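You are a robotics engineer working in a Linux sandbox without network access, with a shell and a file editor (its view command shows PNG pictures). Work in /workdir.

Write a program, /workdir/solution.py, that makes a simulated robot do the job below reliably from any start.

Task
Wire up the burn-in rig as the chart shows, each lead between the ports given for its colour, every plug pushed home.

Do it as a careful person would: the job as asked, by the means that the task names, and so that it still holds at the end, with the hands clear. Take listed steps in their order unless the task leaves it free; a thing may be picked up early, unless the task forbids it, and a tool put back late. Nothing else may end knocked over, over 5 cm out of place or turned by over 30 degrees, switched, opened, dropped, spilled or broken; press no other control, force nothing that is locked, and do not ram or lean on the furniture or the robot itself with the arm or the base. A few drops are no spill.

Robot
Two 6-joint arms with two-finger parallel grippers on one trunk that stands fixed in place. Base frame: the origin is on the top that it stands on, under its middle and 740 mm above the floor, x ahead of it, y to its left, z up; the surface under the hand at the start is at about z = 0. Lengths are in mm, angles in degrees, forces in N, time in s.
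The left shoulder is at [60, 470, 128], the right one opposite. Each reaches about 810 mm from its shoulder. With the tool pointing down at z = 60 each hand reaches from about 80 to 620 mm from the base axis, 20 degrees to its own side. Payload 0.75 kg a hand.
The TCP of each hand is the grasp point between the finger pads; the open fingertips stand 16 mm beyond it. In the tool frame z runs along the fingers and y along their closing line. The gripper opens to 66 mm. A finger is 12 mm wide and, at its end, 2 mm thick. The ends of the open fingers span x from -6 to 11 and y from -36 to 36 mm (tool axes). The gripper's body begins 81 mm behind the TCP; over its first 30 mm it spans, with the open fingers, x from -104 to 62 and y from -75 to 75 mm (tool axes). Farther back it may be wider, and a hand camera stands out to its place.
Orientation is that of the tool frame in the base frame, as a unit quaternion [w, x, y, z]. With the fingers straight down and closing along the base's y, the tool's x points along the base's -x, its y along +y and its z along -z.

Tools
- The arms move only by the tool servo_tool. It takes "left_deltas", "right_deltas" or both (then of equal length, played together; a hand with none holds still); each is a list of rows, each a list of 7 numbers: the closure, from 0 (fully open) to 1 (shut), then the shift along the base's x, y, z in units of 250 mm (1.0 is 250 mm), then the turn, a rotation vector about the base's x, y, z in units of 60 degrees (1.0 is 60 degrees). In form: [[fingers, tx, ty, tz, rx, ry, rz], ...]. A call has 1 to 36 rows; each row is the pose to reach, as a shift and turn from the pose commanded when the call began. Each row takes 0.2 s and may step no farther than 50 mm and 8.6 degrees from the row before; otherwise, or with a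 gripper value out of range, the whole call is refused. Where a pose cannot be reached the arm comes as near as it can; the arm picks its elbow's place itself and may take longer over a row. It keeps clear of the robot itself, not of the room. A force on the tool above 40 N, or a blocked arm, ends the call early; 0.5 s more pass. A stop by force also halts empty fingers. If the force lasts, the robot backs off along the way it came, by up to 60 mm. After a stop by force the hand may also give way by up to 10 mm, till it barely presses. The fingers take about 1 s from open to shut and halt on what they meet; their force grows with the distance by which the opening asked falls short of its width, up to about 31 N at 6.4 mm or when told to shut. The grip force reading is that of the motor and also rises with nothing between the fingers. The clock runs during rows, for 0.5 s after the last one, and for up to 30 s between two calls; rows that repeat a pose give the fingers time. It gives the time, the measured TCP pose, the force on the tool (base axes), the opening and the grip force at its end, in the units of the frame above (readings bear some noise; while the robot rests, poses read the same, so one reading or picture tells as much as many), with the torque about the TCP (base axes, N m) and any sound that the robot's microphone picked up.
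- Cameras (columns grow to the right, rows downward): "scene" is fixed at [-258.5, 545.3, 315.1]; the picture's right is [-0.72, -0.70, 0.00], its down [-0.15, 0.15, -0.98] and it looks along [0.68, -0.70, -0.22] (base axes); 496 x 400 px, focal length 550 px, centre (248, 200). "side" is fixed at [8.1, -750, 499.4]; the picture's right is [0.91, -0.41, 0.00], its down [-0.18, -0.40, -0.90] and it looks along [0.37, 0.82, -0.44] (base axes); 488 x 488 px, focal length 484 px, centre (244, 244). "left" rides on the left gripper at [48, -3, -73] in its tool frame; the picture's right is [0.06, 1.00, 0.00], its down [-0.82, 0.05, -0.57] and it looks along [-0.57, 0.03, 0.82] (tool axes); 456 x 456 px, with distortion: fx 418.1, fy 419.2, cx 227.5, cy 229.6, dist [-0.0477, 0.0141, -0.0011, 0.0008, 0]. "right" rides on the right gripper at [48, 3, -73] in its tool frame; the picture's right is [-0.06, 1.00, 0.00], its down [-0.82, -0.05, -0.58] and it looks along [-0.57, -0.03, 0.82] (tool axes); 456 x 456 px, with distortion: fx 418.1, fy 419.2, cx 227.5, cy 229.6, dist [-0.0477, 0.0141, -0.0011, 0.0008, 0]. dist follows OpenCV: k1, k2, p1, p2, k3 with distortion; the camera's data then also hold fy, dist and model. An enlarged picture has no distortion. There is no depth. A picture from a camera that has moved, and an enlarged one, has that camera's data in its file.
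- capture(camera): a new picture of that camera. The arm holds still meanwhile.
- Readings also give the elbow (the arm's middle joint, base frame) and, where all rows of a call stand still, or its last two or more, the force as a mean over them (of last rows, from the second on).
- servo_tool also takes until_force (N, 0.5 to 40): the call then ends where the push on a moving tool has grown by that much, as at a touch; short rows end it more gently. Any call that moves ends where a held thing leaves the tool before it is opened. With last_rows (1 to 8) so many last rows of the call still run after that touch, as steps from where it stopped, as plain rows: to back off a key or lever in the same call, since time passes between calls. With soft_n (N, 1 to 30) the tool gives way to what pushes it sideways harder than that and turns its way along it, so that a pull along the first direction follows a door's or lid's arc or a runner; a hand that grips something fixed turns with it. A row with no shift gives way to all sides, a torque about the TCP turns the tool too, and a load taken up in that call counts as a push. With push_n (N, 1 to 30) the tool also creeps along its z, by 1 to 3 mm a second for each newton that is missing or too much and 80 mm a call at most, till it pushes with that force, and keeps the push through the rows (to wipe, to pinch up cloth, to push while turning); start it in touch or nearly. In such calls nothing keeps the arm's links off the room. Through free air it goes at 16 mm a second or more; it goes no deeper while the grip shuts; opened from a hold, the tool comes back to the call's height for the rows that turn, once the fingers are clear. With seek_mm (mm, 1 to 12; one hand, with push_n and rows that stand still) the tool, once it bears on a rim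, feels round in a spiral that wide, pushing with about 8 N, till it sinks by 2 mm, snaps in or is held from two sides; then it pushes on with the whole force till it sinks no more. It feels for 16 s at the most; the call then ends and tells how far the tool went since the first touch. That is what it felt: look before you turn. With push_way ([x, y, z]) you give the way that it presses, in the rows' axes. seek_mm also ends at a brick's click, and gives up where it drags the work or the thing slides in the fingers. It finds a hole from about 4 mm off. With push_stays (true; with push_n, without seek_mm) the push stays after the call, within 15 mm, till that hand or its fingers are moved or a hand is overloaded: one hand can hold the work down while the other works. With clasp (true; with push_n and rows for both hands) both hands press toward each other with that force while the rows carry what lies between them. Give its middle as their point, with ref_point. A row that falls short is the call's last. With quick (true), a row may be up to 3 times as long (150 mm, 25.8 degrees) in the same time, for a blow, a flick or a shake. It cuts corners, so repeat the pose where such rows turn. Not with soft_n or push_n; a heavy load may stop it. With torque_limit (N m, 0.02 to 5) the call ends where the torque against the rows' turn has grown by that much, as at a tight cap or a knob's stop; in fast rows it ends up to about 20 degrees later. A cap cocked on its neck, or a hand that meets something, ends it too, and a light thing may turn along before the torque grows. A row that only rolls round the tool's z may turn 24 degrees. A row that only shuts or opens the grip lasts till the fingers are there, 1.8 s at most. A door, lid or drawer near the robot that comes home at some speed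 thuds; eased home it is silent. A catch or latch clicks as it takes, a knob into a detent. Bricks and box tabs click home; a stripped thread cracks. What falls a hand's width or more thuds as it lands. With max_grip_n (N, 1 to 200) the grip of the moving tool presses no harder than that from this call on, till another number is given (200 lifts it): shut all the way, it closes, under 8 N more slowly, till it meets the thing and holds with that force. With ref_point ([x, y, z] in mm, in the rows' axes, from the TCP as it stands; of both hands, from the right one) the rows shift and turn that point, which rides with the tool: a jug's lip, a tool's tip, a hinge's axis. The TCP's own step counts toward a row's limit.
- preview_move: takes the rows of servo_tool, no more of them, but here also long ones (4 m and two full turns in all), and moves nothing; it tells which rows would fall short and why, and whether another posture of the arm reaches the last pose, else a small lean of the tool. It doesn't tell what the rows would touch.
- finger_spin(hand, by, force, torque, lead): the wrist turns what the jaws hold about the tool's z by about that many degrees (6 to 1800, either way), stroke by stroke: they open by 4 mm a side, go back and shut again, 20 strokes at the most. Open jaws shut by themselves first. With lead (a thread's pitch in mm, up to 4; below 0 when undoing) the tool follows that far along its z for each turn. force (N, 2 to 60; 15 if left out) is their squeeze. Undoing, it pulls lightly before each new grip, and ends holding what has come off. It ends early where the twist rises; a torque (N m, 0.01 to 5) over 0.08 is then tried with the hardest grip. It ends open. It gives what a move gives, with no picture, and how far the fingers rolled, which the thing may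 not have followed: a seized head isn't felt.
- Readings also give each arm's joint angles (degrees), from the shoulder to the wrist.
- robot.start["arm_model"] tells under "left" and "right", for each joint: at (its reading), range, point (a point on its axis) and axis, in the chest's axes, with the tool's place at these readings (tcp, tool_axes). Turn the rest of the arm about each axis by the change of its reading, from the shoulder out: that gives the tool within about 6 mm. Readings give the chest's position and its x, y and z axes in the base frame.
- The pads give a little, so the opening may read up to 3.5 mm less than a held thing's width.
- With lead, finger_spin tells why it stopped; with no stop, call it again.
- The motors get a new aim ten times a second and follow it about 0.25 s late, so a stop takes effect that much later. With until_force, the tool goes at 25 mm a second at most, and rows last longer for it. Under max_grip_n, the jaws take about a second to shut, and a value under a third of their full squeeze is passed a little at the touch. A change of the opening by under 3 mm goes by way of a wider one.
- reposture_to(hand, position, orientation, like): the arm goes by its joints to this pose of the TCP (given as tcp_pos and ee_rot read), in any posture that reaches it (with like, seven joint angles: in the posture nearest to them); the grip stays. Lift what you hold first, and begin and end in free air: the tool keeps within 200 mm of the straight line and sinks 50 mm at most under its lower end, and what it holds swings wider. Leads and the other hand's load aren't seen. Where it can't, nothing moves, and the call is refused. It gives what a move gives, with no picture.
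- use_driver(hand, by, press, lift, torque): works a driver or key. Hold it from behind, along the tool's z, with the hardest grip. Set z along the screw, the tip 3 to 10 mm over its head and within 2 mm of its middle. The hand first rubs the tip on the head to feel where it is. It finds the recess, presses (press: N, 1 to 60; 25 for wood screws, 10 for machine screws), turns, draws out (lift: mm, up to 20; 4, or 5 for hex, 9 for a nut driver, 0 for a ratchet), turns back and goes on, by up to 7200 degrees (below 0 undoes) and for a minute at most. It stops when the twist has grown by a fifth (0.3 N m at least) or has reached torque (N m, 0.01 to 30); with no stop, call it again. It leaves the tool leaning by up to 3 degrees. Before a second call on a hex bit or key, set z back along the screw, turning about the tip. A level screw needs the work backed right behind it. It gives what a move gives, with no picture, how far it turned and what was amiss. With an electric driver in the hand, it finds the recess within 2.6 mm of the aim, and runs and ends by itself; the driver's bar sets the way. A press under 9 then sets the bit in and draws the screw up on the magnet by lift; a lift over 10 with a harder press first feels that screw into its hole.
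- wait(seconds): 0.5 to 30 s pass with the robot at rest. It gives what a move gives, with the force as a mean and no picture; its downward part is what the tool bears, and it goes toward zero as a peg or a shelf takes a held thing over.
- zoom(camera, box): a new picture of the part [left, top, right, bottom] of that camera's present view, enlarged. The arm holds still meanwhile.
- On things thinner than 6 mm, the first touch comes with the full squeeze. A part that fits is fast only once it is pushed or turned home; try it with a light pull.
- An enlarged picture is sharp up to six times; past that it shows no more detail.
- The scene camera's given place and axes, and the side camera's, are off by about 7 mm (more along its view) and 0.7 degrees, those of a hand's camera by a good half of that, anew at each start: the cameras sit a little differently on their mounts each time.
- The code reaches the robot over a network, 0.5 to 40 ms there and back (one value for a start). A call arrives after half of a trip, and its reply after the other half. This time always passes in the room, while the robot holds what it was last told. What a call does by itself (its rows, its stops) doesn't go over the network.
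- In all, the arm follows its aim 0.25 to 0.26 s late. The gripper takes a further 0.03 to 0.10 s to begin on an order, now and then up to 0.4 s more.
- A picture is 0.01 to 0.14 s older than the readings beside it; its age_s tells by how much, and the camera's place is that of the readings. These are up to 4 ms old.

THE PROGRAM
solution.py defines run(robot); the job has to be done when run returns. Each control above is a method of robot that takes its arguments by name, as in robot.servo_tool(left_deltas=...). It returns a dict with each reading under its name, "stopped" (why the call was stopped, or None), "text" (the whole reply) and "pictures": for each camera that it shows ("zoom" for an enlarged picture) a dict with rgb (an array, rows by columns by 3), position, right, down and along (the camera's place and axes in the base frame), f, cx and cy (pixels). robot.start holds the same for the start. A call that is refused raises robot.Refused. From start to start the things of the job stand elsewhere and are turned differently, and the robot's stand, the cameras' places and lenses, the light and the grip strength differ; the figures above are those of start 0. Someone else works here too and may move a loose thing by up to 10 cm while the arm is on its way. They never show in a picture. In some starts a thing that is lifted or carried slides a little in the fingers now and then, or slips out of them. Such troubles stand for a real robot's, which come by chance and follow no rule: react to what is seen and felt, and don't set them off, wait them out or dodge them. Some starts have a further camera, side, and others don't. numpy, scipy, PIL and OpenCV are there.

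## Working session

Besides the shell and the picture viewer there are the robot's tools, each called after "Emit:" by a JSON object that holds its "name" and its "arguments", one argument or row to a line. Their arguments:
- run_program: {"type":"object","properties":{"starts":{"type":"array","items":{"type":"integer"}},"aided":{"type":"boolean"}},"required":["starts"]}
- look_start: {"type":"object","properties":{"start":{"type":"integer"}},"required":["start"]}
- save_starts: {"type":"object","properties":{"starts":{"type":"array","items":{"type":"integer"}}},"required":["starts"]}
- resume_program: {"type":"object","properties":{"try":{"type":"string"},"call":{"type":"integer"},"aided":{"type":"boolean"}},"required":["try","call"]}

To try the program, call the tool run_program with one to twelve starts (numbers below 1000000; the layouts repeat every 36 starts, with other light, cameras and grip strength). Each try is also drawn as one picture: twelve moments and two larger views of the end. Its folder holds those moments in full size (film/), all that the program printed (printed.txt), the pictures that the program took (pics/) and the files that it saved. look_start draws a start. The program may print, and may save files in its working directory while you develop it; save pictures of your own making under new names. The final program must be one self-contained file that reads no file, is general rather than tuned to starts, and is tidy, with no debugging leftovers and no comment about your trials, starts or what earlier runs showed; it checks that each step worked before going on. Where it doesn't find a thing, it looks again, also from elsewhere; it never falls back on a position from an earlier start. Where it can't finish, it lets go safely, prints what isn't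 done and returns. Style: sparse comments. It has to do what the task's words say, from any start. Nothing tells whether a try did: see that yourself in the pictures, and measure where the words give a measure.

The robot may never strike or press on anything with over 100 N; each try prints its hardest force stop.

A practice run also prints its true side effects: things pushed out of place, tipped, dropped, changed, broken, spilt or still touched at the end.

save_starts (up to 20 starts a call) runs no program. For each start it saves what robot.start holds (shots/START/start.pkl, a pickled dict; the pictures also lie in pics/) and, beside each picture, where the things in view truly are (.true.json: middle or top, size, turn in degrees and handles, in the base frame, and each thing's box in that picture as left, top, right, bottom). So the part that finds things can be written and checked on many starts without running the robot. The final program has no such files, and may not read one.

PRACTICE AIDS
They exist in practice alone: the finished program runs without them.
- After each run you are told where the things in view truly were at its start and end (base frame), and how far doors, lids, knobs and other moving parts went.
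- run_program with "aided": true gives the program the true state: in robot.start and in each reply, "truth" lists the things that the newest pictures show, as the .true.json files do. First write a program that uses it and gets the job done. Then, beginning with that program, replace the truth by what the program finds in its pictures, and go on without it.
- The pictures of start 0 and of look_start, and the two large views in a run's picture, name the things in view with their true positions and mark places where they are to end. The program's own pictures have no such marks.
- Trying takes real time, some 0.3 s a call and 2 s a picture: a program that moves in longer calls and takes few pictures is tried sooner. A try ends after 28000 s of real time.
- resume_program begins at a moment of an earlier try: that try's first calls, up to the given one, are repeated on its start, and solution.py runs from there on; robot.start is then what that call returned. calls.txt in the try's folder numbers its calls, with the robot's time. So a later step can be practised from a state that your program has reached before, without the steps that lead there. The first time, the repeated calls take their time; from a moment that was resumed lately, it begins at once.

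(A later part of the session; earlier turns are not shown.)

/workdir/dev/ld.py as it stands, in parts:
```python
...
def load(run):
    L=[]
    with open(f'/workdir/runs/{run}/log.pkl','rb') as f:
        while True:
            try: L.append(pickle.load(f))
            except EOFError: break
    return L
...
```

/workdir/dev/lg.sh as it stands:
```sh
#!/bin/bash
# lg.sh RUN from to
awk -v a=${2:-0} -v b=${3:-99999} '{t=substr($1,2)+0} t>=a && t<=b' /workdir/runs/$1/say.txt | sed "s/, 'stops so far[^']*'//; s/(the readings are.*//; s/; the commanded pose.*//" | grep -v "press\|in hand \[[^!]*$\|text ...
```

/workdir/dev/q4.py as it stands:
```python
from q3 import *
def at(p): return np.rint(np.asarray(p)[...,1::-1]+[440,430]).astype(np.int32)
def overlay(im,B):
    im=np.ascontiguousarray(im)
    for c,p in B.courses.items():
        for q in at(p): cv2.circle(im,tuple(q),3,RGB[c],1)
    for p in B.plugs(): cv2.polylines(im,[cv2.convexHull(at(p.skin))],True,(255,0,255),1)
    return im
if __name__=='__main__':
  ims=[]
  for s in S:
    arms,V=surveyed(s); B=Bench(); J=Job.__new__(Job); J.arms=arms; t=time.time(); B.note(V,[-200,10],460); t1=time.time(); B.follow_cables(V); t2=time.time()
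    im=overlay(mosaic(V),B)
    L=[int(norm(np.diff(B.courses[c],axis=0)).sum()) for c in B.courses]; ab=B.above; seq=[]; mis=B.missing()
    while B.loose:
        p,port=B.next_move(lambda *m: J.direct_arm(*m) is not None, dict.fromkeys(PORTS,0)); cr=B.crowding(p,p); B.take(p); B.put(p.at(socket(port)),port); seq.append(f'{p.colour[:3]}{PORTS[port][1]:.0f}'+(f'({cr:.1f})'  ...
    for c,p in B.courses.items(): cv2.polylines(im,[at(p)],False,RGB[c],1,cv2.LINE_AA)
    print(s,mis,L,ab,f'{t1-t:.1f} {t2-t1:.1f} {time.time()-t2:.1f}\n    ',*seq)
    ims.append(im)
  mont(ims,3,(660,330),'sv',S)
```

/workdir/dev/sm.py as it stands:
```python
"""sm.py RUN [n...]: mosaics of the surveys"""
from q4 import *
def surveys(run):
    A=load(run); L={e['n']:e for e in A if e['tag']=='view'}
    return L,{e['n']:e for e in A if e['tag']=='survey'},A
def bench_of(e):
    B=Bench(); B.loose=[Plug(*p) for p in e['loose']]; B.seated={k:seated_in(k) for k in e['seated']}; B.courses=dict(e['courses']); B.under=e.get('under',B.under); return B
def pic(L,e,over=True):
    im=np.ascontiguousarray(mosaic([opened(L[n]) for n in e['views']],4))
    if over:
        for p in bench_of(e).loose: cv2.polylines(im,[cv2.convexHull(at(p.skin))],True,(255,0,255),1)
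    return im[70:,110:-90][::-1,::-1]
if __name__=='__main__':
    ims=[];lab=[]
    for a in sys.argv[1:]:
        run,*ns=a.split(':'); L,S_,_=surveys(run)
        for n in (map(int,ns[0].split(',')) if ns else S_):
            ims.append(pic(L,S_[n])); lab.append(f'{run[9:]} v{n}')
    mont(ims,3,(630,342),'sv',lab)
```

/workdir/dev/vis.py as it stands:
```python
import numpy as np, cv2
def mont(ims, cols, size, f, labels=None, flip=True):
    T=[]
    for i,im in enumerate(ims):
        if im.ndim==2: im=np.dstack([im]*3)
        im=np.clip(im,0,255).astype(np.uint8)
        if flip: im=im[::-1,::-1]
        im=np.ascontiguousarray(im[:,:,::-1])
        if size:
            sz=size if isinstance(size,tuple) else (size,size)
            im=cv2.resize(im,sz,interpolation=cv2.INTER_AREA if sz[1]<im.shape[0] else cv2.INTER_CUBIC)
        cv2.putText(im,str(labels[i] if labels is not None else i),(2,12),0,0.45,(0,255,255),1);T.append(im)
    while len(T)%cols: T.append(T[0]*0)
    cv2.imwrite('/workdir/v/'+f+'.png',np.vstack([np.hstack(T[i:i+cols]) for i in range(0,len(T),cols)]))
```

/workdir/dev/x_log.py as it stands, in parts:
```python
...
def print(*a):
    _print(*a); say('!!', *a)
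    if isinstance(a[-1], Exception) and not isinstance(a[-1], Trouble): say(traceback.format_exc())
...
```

View /workdir/v/a.png

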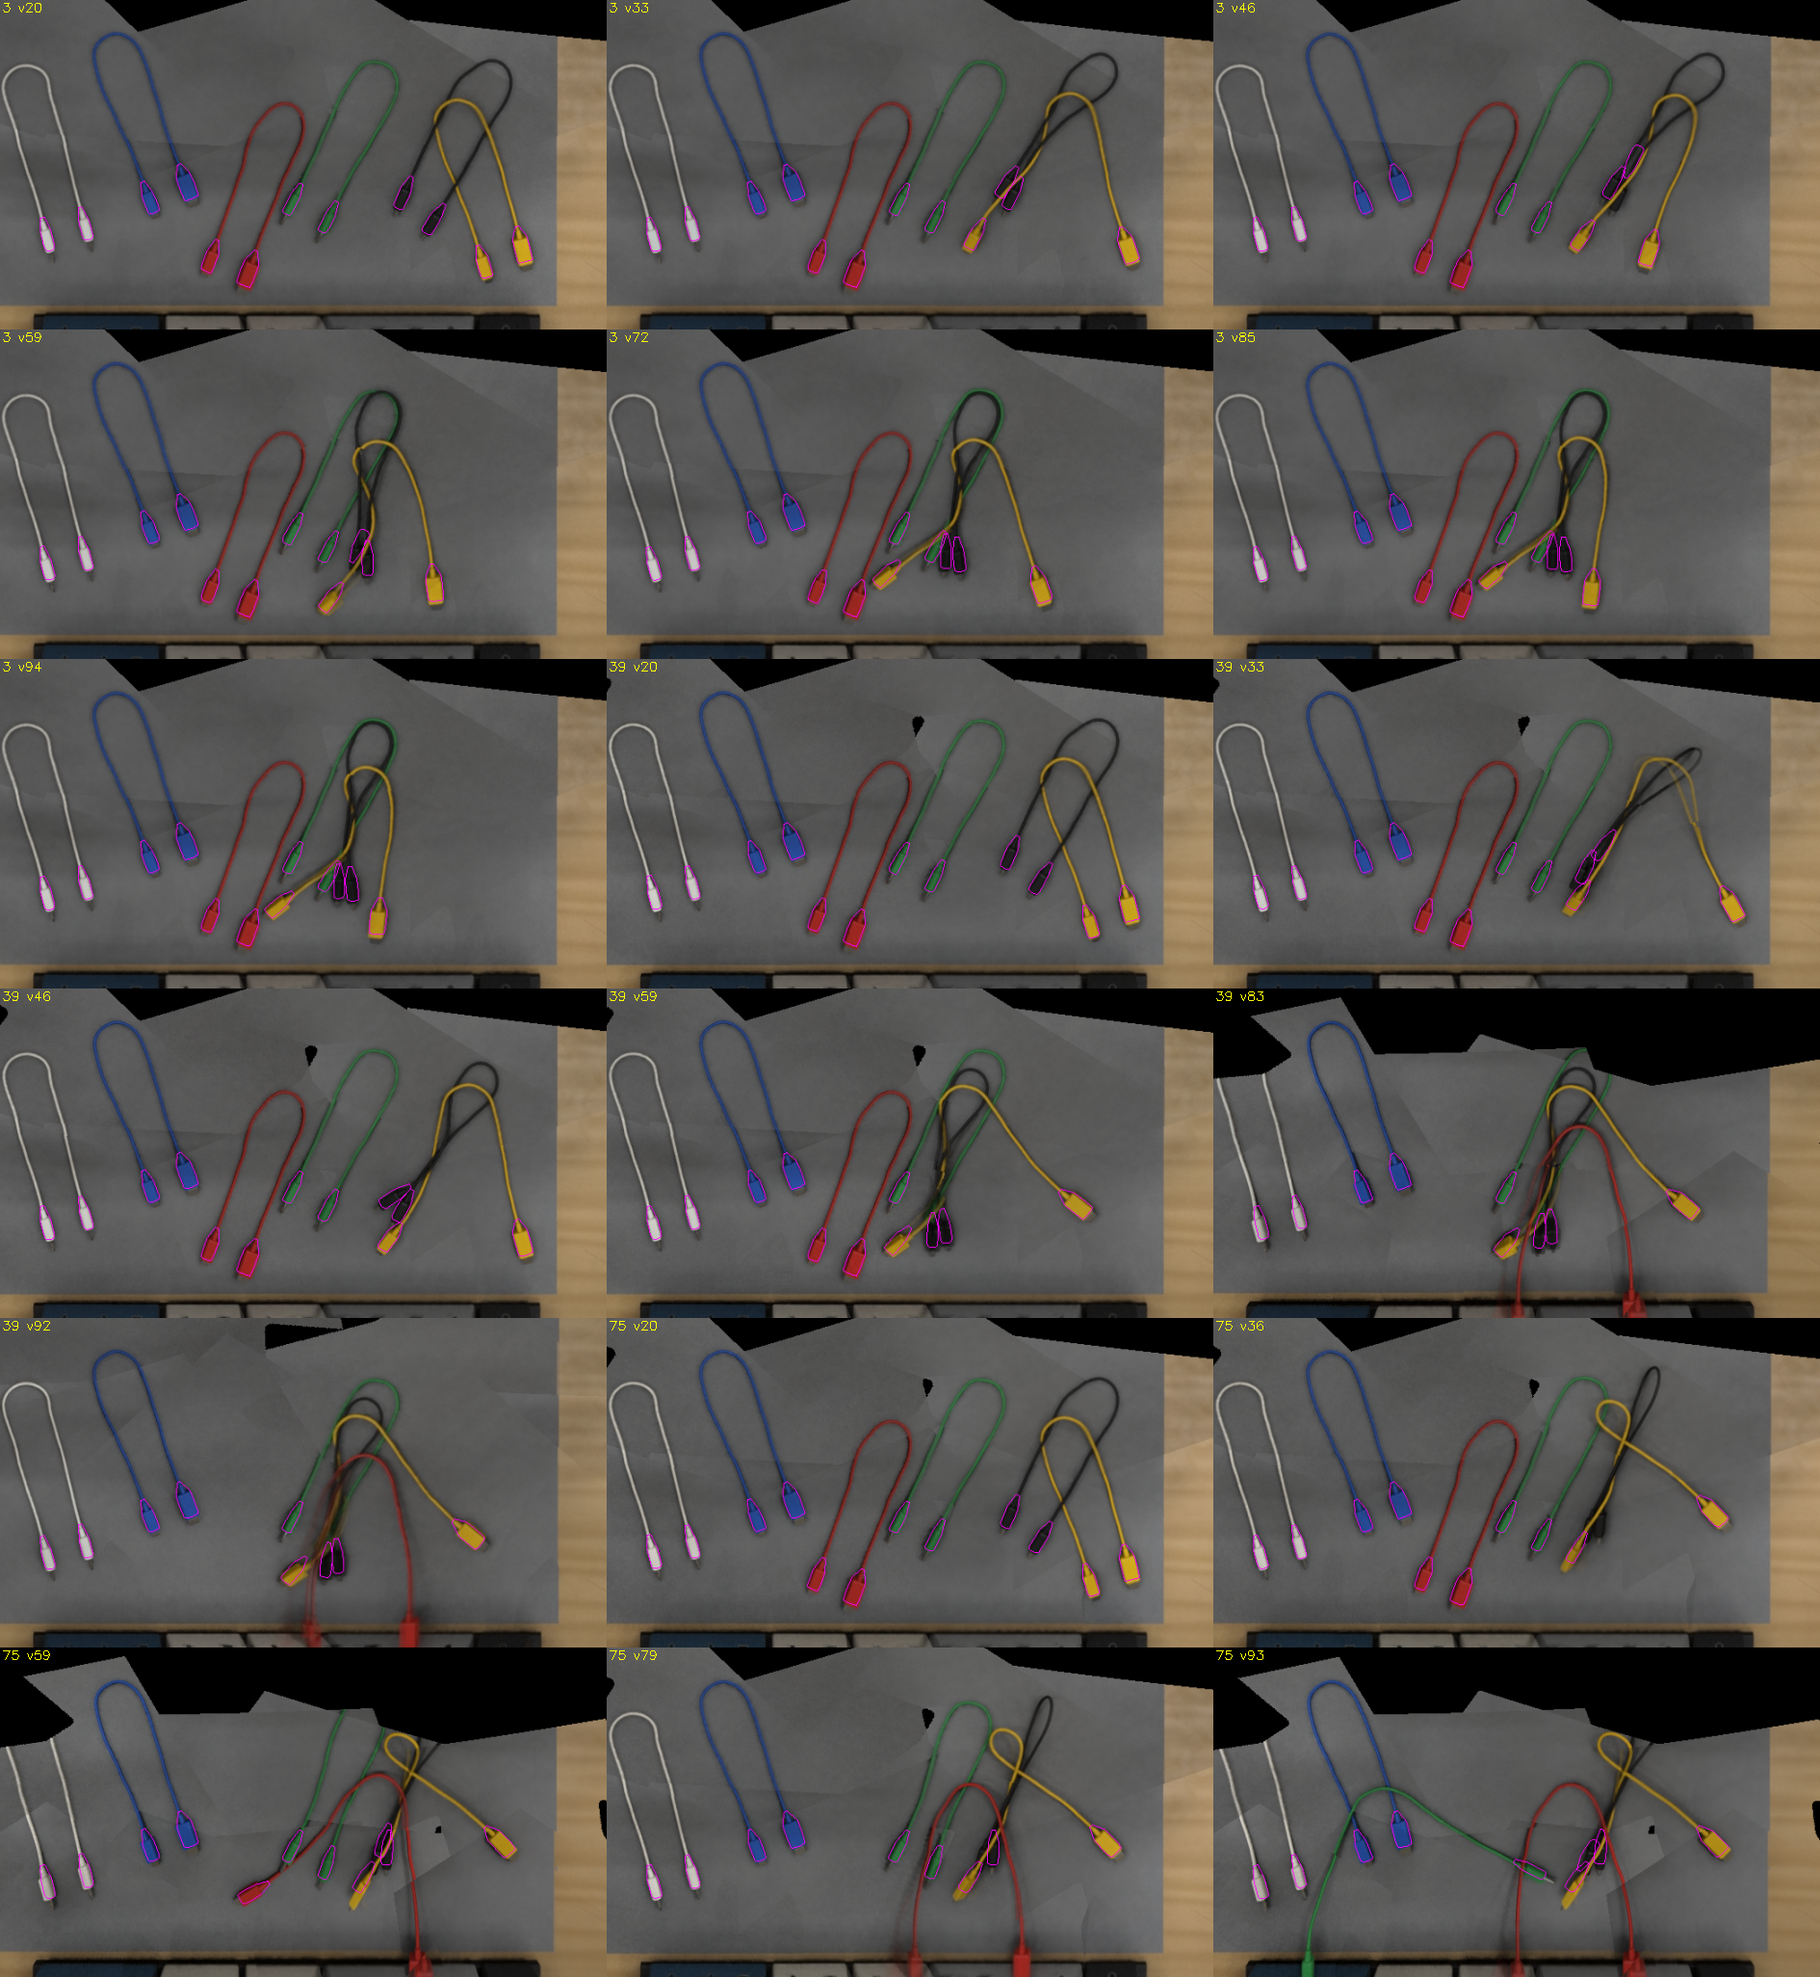

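View /workdir/v/sv.png

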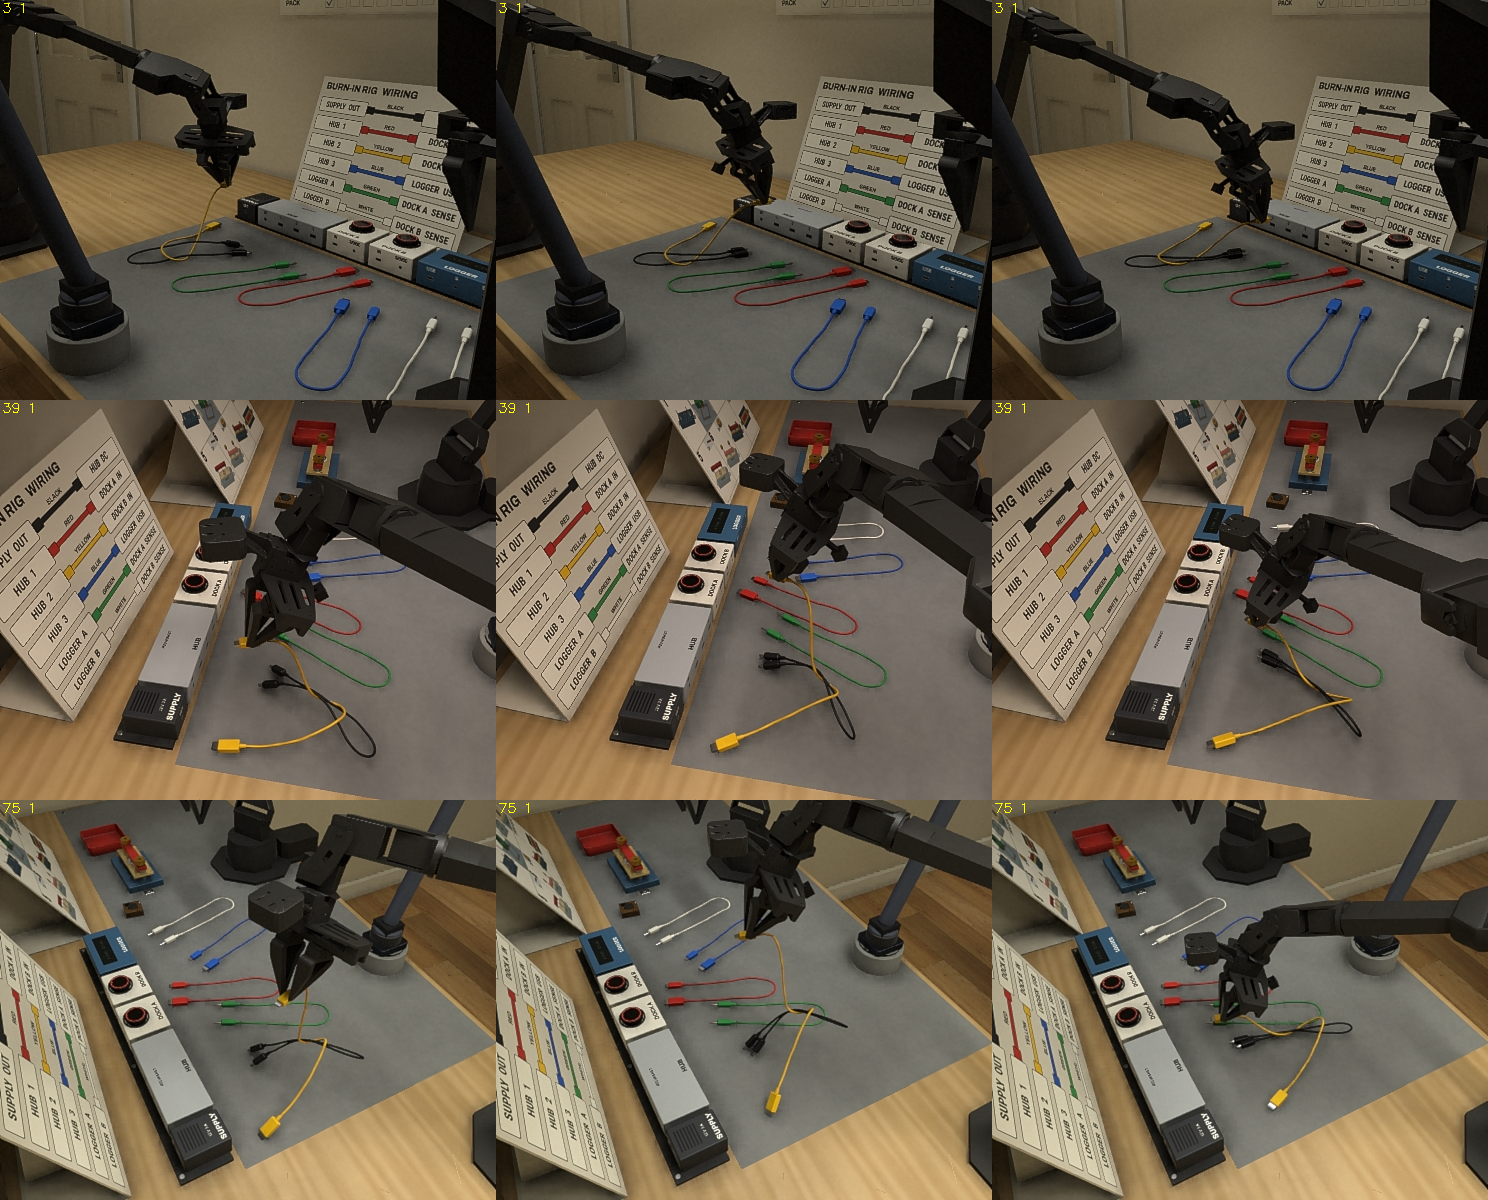

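```bash
cd /workdir/dev; cat > t2.py <<'EOF'
from sm import *
A=load('018_start38'); L={e['n']:e for e in A if e['tag']=='view'}
ims=[e['rgb'] for e in A if e['tag']=='scene' and e['k']==5][:3]+[L[n]['rgb'][::-1,::-1] for n in (69,70,71,72,73)]
import glob
F=sorted(glob.glob('/workdir/runs/018_start38/film/*')); print([f.split('/')[-1] for f in F])
ims+=[cv2.imread(f)[...,::-1] for f in (F[8],F[-1])]
mont(ims,5,(380,340),'sv',None,flip=False)
EOF
python3 t2.py; grep -n "" ../runs/018_start38/say.txt | awk -F'[][]' '{split($2,a,"s"); if (a[1]>=358 && a[1]<=380) print}' | cut -c1-200; ./lg.sh 018_start3 0 60 | grep under; ./lg.sh 018_start39 0 70 | grep under;./lg.sh 018_start75 0 70 | grep under
```

```text
['00_0s.png', '01_24s.png', '02_78s.png', '03_100s.png', '04_120s.png', '05_161s.png', '06_210s.png', '07_235s.png', '08_310s.png', '09_365s.png', '10_506s.png', '11_573s.png']
48:[358s v69]   down [-117.4   -5.8   19. ] [-0.1 -0.4  0.5 -0.3 -0.   0.1] [-2.3  6.2  0.3]
49:[359s v69]   grip 16.6 low 1.4
50:[368s v69]   text None ['heard: thud']
51:[369s v69] !! Trying again: the red plug slipped out of the fingers
[59s v20]   under bla<yel:0/2 yel<bla:0/2
[59s v20]   under bla<yel:0/2 yel<bla:0/2
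[60s v20]   under bla<yel:0/2 yel<bla:0/2
```

View /workdir/v/sv.png

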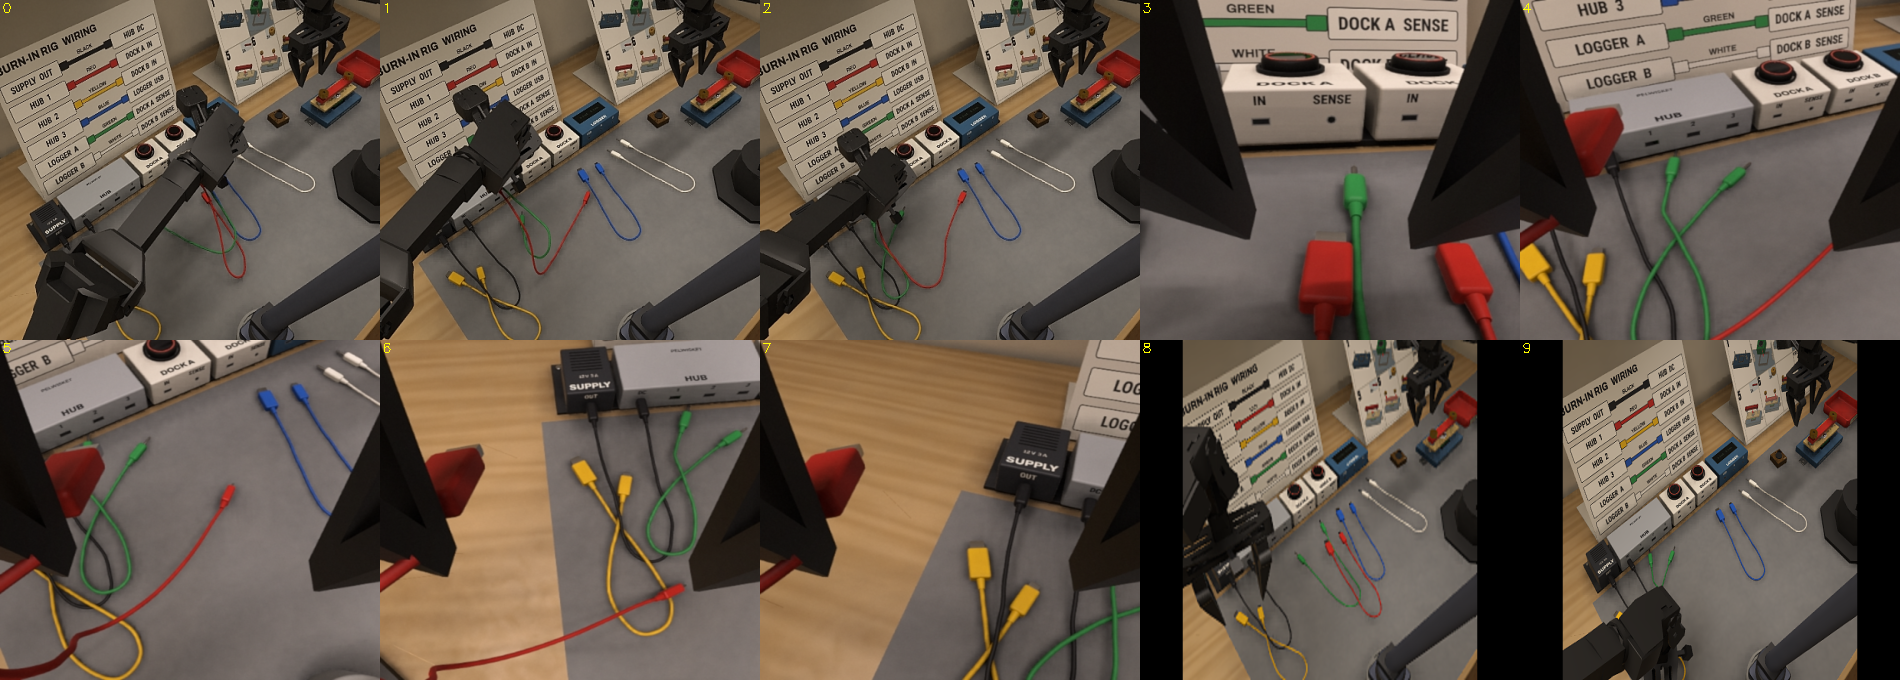

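```bash
cd /workdir/runs/018_start38; ls; head -3 calls.txt | cut -c1-300; grep -n "36[0-9]\.\|37[0-9]\." calls.txt | cut -c1-220 | head -30; grep -l "thud\|left the tool\|slipped" ../*/say.txt
```

```text
calls.txt
film
film.png
log.pkl
pics
printed.txt
say.txt
solution.py
1 4.3 s servo_tool
2 6.7 s servo_tool
3 6.7 s capture
214:214 360.2 s servo_tool
215:215 362.4 s servo_tool
216:216 362.5 s capture
217:217 365.3 s servo_tool
218:218 365.3 s capture
219:219 367.5 s servo_tool
220:220 367.5 s capture
221:221 369.3 s servo_tool
222:222 370.2 s servo_tool
223:223 371.1 s servo_tool
224:224 372.5 s servo_tool
225:225 374.8 s servo_tool
226:226 374.9 s capture
227:227 376.9 s servo_tool
228:228 377.0 s capture
229:229 379.3 s servo_tool
230:230 379.3 s capture
../013_start12/say.txt
../013_start2/say.txt
../017_start2/say.txt
../017_start3/say.txt
../018_start38/say.txt
```

```bash
cd /workdir/runs; for r in 013_start12 013_start2; do grep -B3 -A2 "thud\|left the tool\|slipped" $r/say.txt | cut -c1-160; done; cat > /workdir/solution.py <<'EOF'
def run(robot):
    print(robot.start['text'])
    robot.capture(camera='left')
    robot.zoom(camera='scene', box=[80, 200, 260, 380])
    robot.servo_tool(left_deltas=[[1, -0.1, 0, 0.1, 0, 0, 0], [1, -0.2, 0, 0.2, 0, 0, 0]])
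    robot.capture(camera='left')
EOF
```

```text
[765s v150]   pick tilt 25 yaw -26 low 0.9 gap 25 run 0 back 0 cost 0.1 harm 0.1
[774s v151]   down [-65.3 222.3  19.1] [-0.6  0.4 -0.2 -0.2 -0.1 -0.1] [-2.2  2.8  0.8]
[775s v151]   grip 12.0 low 1.4
[781s v151]   text stopped in row 8 (left hand): the held thing left the tool; the commanded pose is now the measured one ['stopped in row 8 (left hand): the he
[781s v151] !! Trying again: the left arm was stopped: stopped in row 8 (left hand): the held thing left the tool; the commanded pose is now the measured one
[809s v160] survey yela(-43,263,-25) yelc(-68,178,-42) blua(-152,-107,15) bluc(-142,-150,13) whik(-159,-239,-33) whik(-137,-199,-33)
[828s v163] HANDLE right white jack [-137.0, -198.9, 4.7] y-33 r-1 p0 m0.93 f0.90 DOCK B SENSE trap 0.0 real 1445
[911s v172]   text None ['stops so far: 1, the hardest at 40 N']
[911s v172]   grip 12.0 low 1.4
[913s v172]   text None ['stops so far: 1, the hardest at 40 N']
[914s v172]   text stopped in row 2 (right hand): the held thing left the tool; the commanded pose is now the measured one ['stops so far: 1, the hardest at 40 
[914s v172] !! Trying again: the right arm was stopped: stopped in row 2 (right hand): the held thing left the tool; the commanded pose is now the measured one
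[915s v172]   text None ['stops so far: 1, the hardest at 40 N']
[916s v172]   text None ['stops so far: 1, the hardest at 40 N']
```

Emit:
{"name": "resume_program", "arguments": {
  "try": "018_start38",
  "call": 221,
  "aided": true
}}

```text
start 38: the program ran to its end; ended at 370 s after 4 calls; force stops 0; side effects: rig red lead a is still touched; rig red lead is still touched; picture: runs/019_start38/film.png
truly, at the start (base frame, mm): black lead middle [203.0, 78.0, 3.0]; black plug middle [316.0, 75.0, 6.0], turned -105.0 degrees; black plug middle [321.0, 36.0, 6.0], turned -102.0 degrees; red lead middle [190.0, -97.0, 3.0]; red plug middle [311.0, -93.0, 5.0], turned -99.0 degrees; red plug middle [305.0, -138.0, 5.0], turned -99.0 degrees; yellow lead middle [233.0, 133.0, 3.0]; yellow plug middle [353.0, 179.0, 5.0], turned -74.0 degrees; yellow plug middle [338.0, 139.0, 5.0], turned -70.0 degrees; blue lead middle [237.0, -169.0, 2.0]; blue plug middle [357.0, -176.0, 5.0], turned -104.0 degrees; blue plug middle [347.0, -220.0, 5.0], turned -104.0 degrees; green lead middle [258.0, -80.0, 2.0]; green plug middle [379.0, -63.0, 5.0], turned -93.0 degrees; green plug middle [376.0, -109.0, 5.0], turned -93.0 degrees; white lead middle [242.0, -330.0, 2.0]
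truly, at the end (base frame, mm): black lead middle [294.0, 134.0, 11.0]; black plug middle [411.0, 170.0, 24.0], turned -90.0 degrees; black plug middle [411.0, 111.0, 24.0], turned -90.0 degrees; red lead middle [241.0, 15.0, 16.0]; red plug middle [360.0, 73.0, 78.0], turned -89.0 degrees; red plug middle [311.0, -132.0, 5.0], turned -152.0 degrees; yellow lead middle [213.0, 152.0, 4.0]; yellow plug middle [334.0, 190.0, 6.0], turned 112.0 degrees; yellow plug middle [311.0, 144.0, 5.0], turned 73.0 degrees; blue lead middle [237.0, -169.0, 2.0]; blue plug middle [357.0, -176.0, 5.0], turned -104.0 degrees; blue plug middle [347.0, -220.0, 5.0], turned -104.0 degrees; green lead middle [290.0, 86.0, 6.0]; green plug middle [366.0, 1.0, 5.0], turned -150.0 degrees; green plug middle [402.0, 54.0, 5.0], turned -116.0 degrees; white lead middle [242.0, -330.0, 2.0]
clock: 369.3
left_tcp_pos: [374.0, 68.4, 38.3]
left_ee_rot: [0.214, -0.058, 0.975, -0.011]
left_ft_force: [-7.7, 5.0, 1.0]
left_ft_torque: [0.13, -0.06, 0.12]
left_finger_gap: 0.0
left_grip_force: 20.3
left_joint angles: [60.2, 29.3, 0.0, 88.7, -27.4, 52.6, 82.1]
left_elbow: [159.0, 298.0, 360.9]
right_tcp_pos: [263.1, -404.6, 217.8]
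right_ee_rot: [0.015, 0.009, 0.999, -0.03]
right_ft_force: [0.3, 0.7, -0.2]
right_ft_torque: [0.01, -0.04, 0.02]
right_finger_gap: 65.5
right_grip_force: 0.2
right_joint angles: [21.3, -28.0, 0.0, 118.7, -3.7, 89.0, 22.3]
right_elbow: [-22.0, -502.2, 421.1]
left joints allow a turn about the tool's z of: [250.0, -90.0]
chest position: [-0.1, 0.0, 128.0]
chest axes: [[1.0, 0.0, 0.0], [0.0, 1.0, 0.0], [0.0, 0.0, 1.0]]
```

```bash
cd /workdir/dev; ls ../runs/019_start38/pics; cat > t2.py <<'EOF'
from vis import *
import glob
F=sorted(glob.glob('/workdir/runs/019_start38/pics/*.png'))
G=sorted(glob.glob('/workdir/runs/018_start38/pics/*scene.png'))[-3:]
ims=[cv2.imread(f)[...,::-1] for f in F][-3:]+[cv2.imread(f)[100:380,60:340,::-1] for f in G]
mont(ims,3,(456,456),'sv',None,flip=False)
EOF
python3 t2.py
```

```text
257_left.json
257_left.png
258_zoom.json
258_zoom.png
260_left.json
260_left.png
```

View /workdir/v/sv.png

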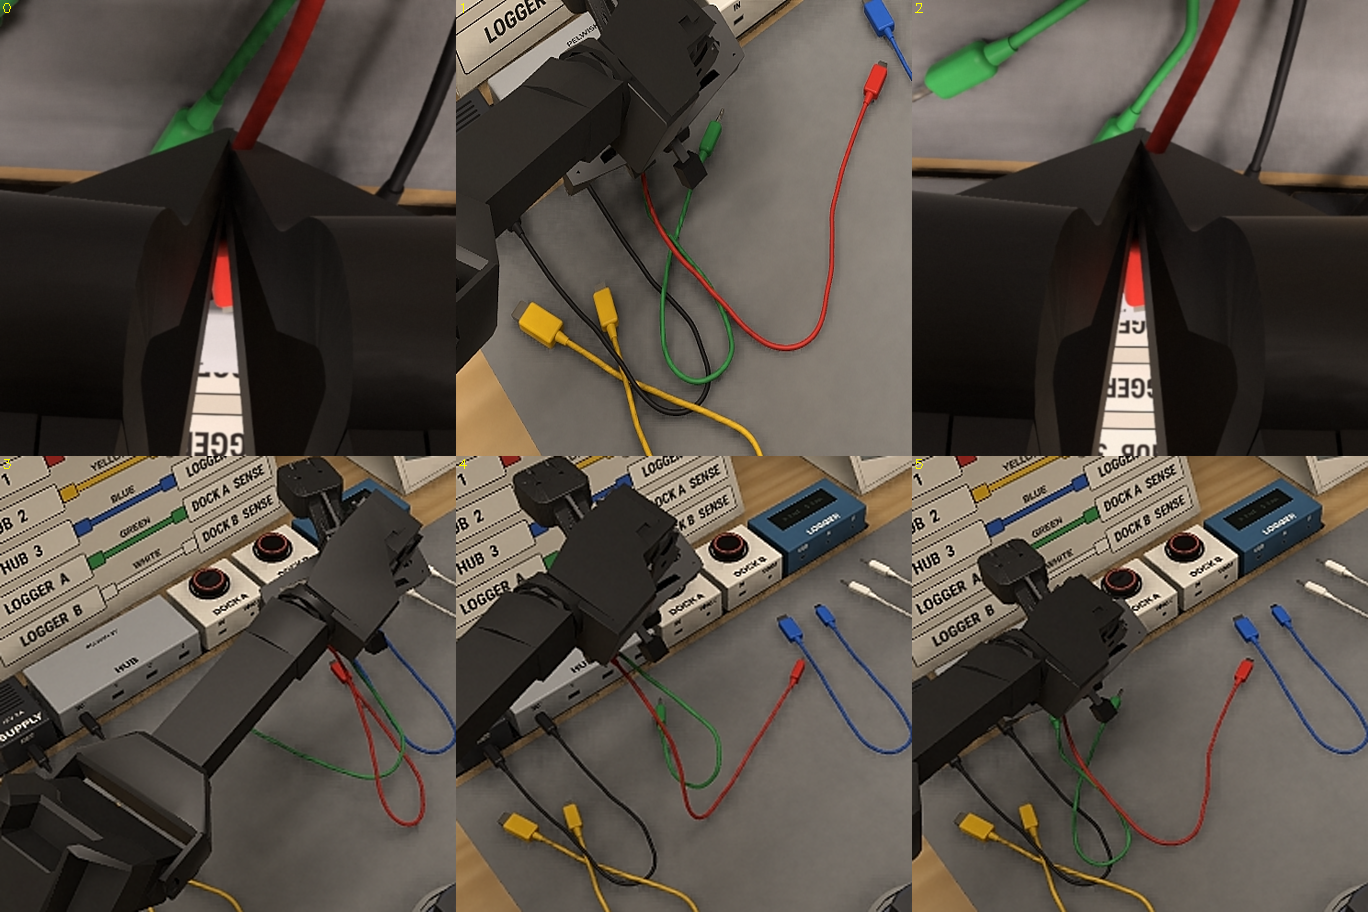

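```bash
cd /workdir/runs; sed -n 209,214p 018_start38/calls.txt; cat 01[378]_*/say.txt | grep -o "  grip [0-9.]*" | awk '{print $2}' | sort -n | uniq -c | awk '{printf "%s:%s ", $2, $1}'; cat > /workdir/solution.py <<'EOF'
def run(robot):
    def g(gap, f, n=1):
        r = robot.servo_tool(left_deltas=[[1 - gap / 66, 0, 0, 0, 0, 0, 0]] * n, max_grip_n=f)
        print(gap, f, '->', r['left_finger_gap'], r['left_grip_force'], r['clock'], r['stopped'])
    print(robot.start['left_finger_gap'])
    robot.capture(camera='left')
    g(10.5, 4); g(10.5, 4); robot.capture(camera='left')
    g(10.5, 8); g(10.5, 14); g(10.5, 22); g(10.5, 200); g(9.5, 200); g(5, 200)
    robot.capture(camera='left')
    g(25, 200); g(18, 200); g(25, 200); g(16, 200); g(10.5, 200)
EOF
```

```text
209 353.4 s capture
210 354.6 s servo_tool
211 356.2 s servo_tool
212 357.7 s servo_tool
213 358.8 s servo_tool
214 360.2 s servo_tool
0.0:10 0.4:1 1.2:2 1.4:3 1.5:1 1.6:2 1.8:1 1.9:2 2.0:3 2.1:3 2.2:3 2.3:2 2.4:1 2.5:1 2.7:1 3.2:1 7.9:2 8.8:1 9.8:12 9.9:51 10.0:22 10.1:1 10.2:1 10.7:2 10.8:21 10.9:13 11.0:5 11.1:3 11.7:16 11.8:18 11.9:22 12.0:44 12.1:2 12.6:1 14.0:2 14.3:1 15.6:3 15.7:2 15.8:21 15.9:46 16.0:9 16.1:2 16.2:3 16.4:1 16.6:1 17.2:1 
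```

Emit:
{"name": "resume_program", "arguments": {
  "try": "018_start38",
  "call": 212
}}

```text
start 38: the program ran to its end; ended at 386 s after 16 calls; force stops 0; side effects: rig red lead a is still touched; rig green lead is still touched; picture: runs/020_start38/film.png
truly, at the start (base frame, mm): black lead middle [203.0, 78.0, 3.0]; black plug middle [316.0, 75.0, 6.0], turned -105.0 degrees; black plug middle [321.0, 36.0, 6.0], turned -102.0 degrees; red lead middle [190.0, -97.0, 3.0]; red plug middle [311.0, -93.0, 5.0], turned -99.0 degrees; red plug middle [305.0, -138.0, 5.0], turned -99.0 degrees; yellow lead middle [233.0, 133.0, 3.0]; yellow plug middle [353.0, 179.0, 5.0], turned -74.0 degrees; yellow plug middle [338.0, 139.0, 5.0], turned -70.0 degrees; blue lead middle [237.0, -169.0, 2.0]; blue plug middle [357.0, -176.0, 5.0], turned -104.0 degrees; blue plug middle [347.0, -220.0, 5.0], turned -104.0 degrees; green lead middle [258.0, -80.0, 2.0]; green plug middle [379.0, -63.0, 5.0], turned -93.0 degrees; green plug middle [376.0, -109.0, 5.0], turned -93.0 degrees; white lead middle [242.0, -330.0, 2.0]
truly, at the end (base frame, mm): black lead middle [294.0, 134.0, 12.0]; black plug middle [411.0, 170.0, 24.0], turned -90.0 degrees; black plug middle [411.0, 111.0, 24.0], turned -90.0 degrees; red lead middle [190.0, -96.0, 3.0]; red plug middle [311.0, -91.0, 5.0], turned -103.0 degrees; red plug middle [305.0, -138.0, 5.0], turned -99.0 degrees; yellow lead middle [213.0, 152.0, 4.0]; yellow plug middle [334.0, 190.0, 6.0], turned 112.0 degrees; yellow plug middle [311.0, 144.0, 5.0], turned 73.0 degrees; blue lead middle [237.0, -169.0, 2.0]; blue plug middle [357.0, -176.0, 5.0], turned -104.0 degrees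; blue plug middle [347.0, -220.0, 5.0], turned -104.0 degrees; green lead middle [239.0, -62.0, 2.0]; green plug middle [347.0, -9.0, 5.0], turned -84.0 degrees; green plug middle [363.0, -127.0, 5.0], turned -118.0 degrees; white lead middle [242.0, -330.0, 2.0]
29.0
10.5 4 -> 18.6 4.3 363.3 None
10.5 4 -> 18.6 4.8 364.0 None
10.5 8 -> 18.4 7.1 364.8 None
10.5 14 -> 17.7 12.3 366.0 None
10.5 22 -> 17.2 17.8 367.2 None
10.5 200 -> 17.5 16.6 367.9 None
9.5 200 -> 17.0 18.0 373.4 None
5 200 -> 16.6 25.5 376.0 None
25 200 -> 25.3 2.3 377.3 None
18 200 -> 19.3 2.6 378.2 None
25 200 -> 25.1 0.1 379.2 None
16 200 -> 18.4 5.7 380.1 None
10.5 200 -> 17.5 18.5 385.6 None
```

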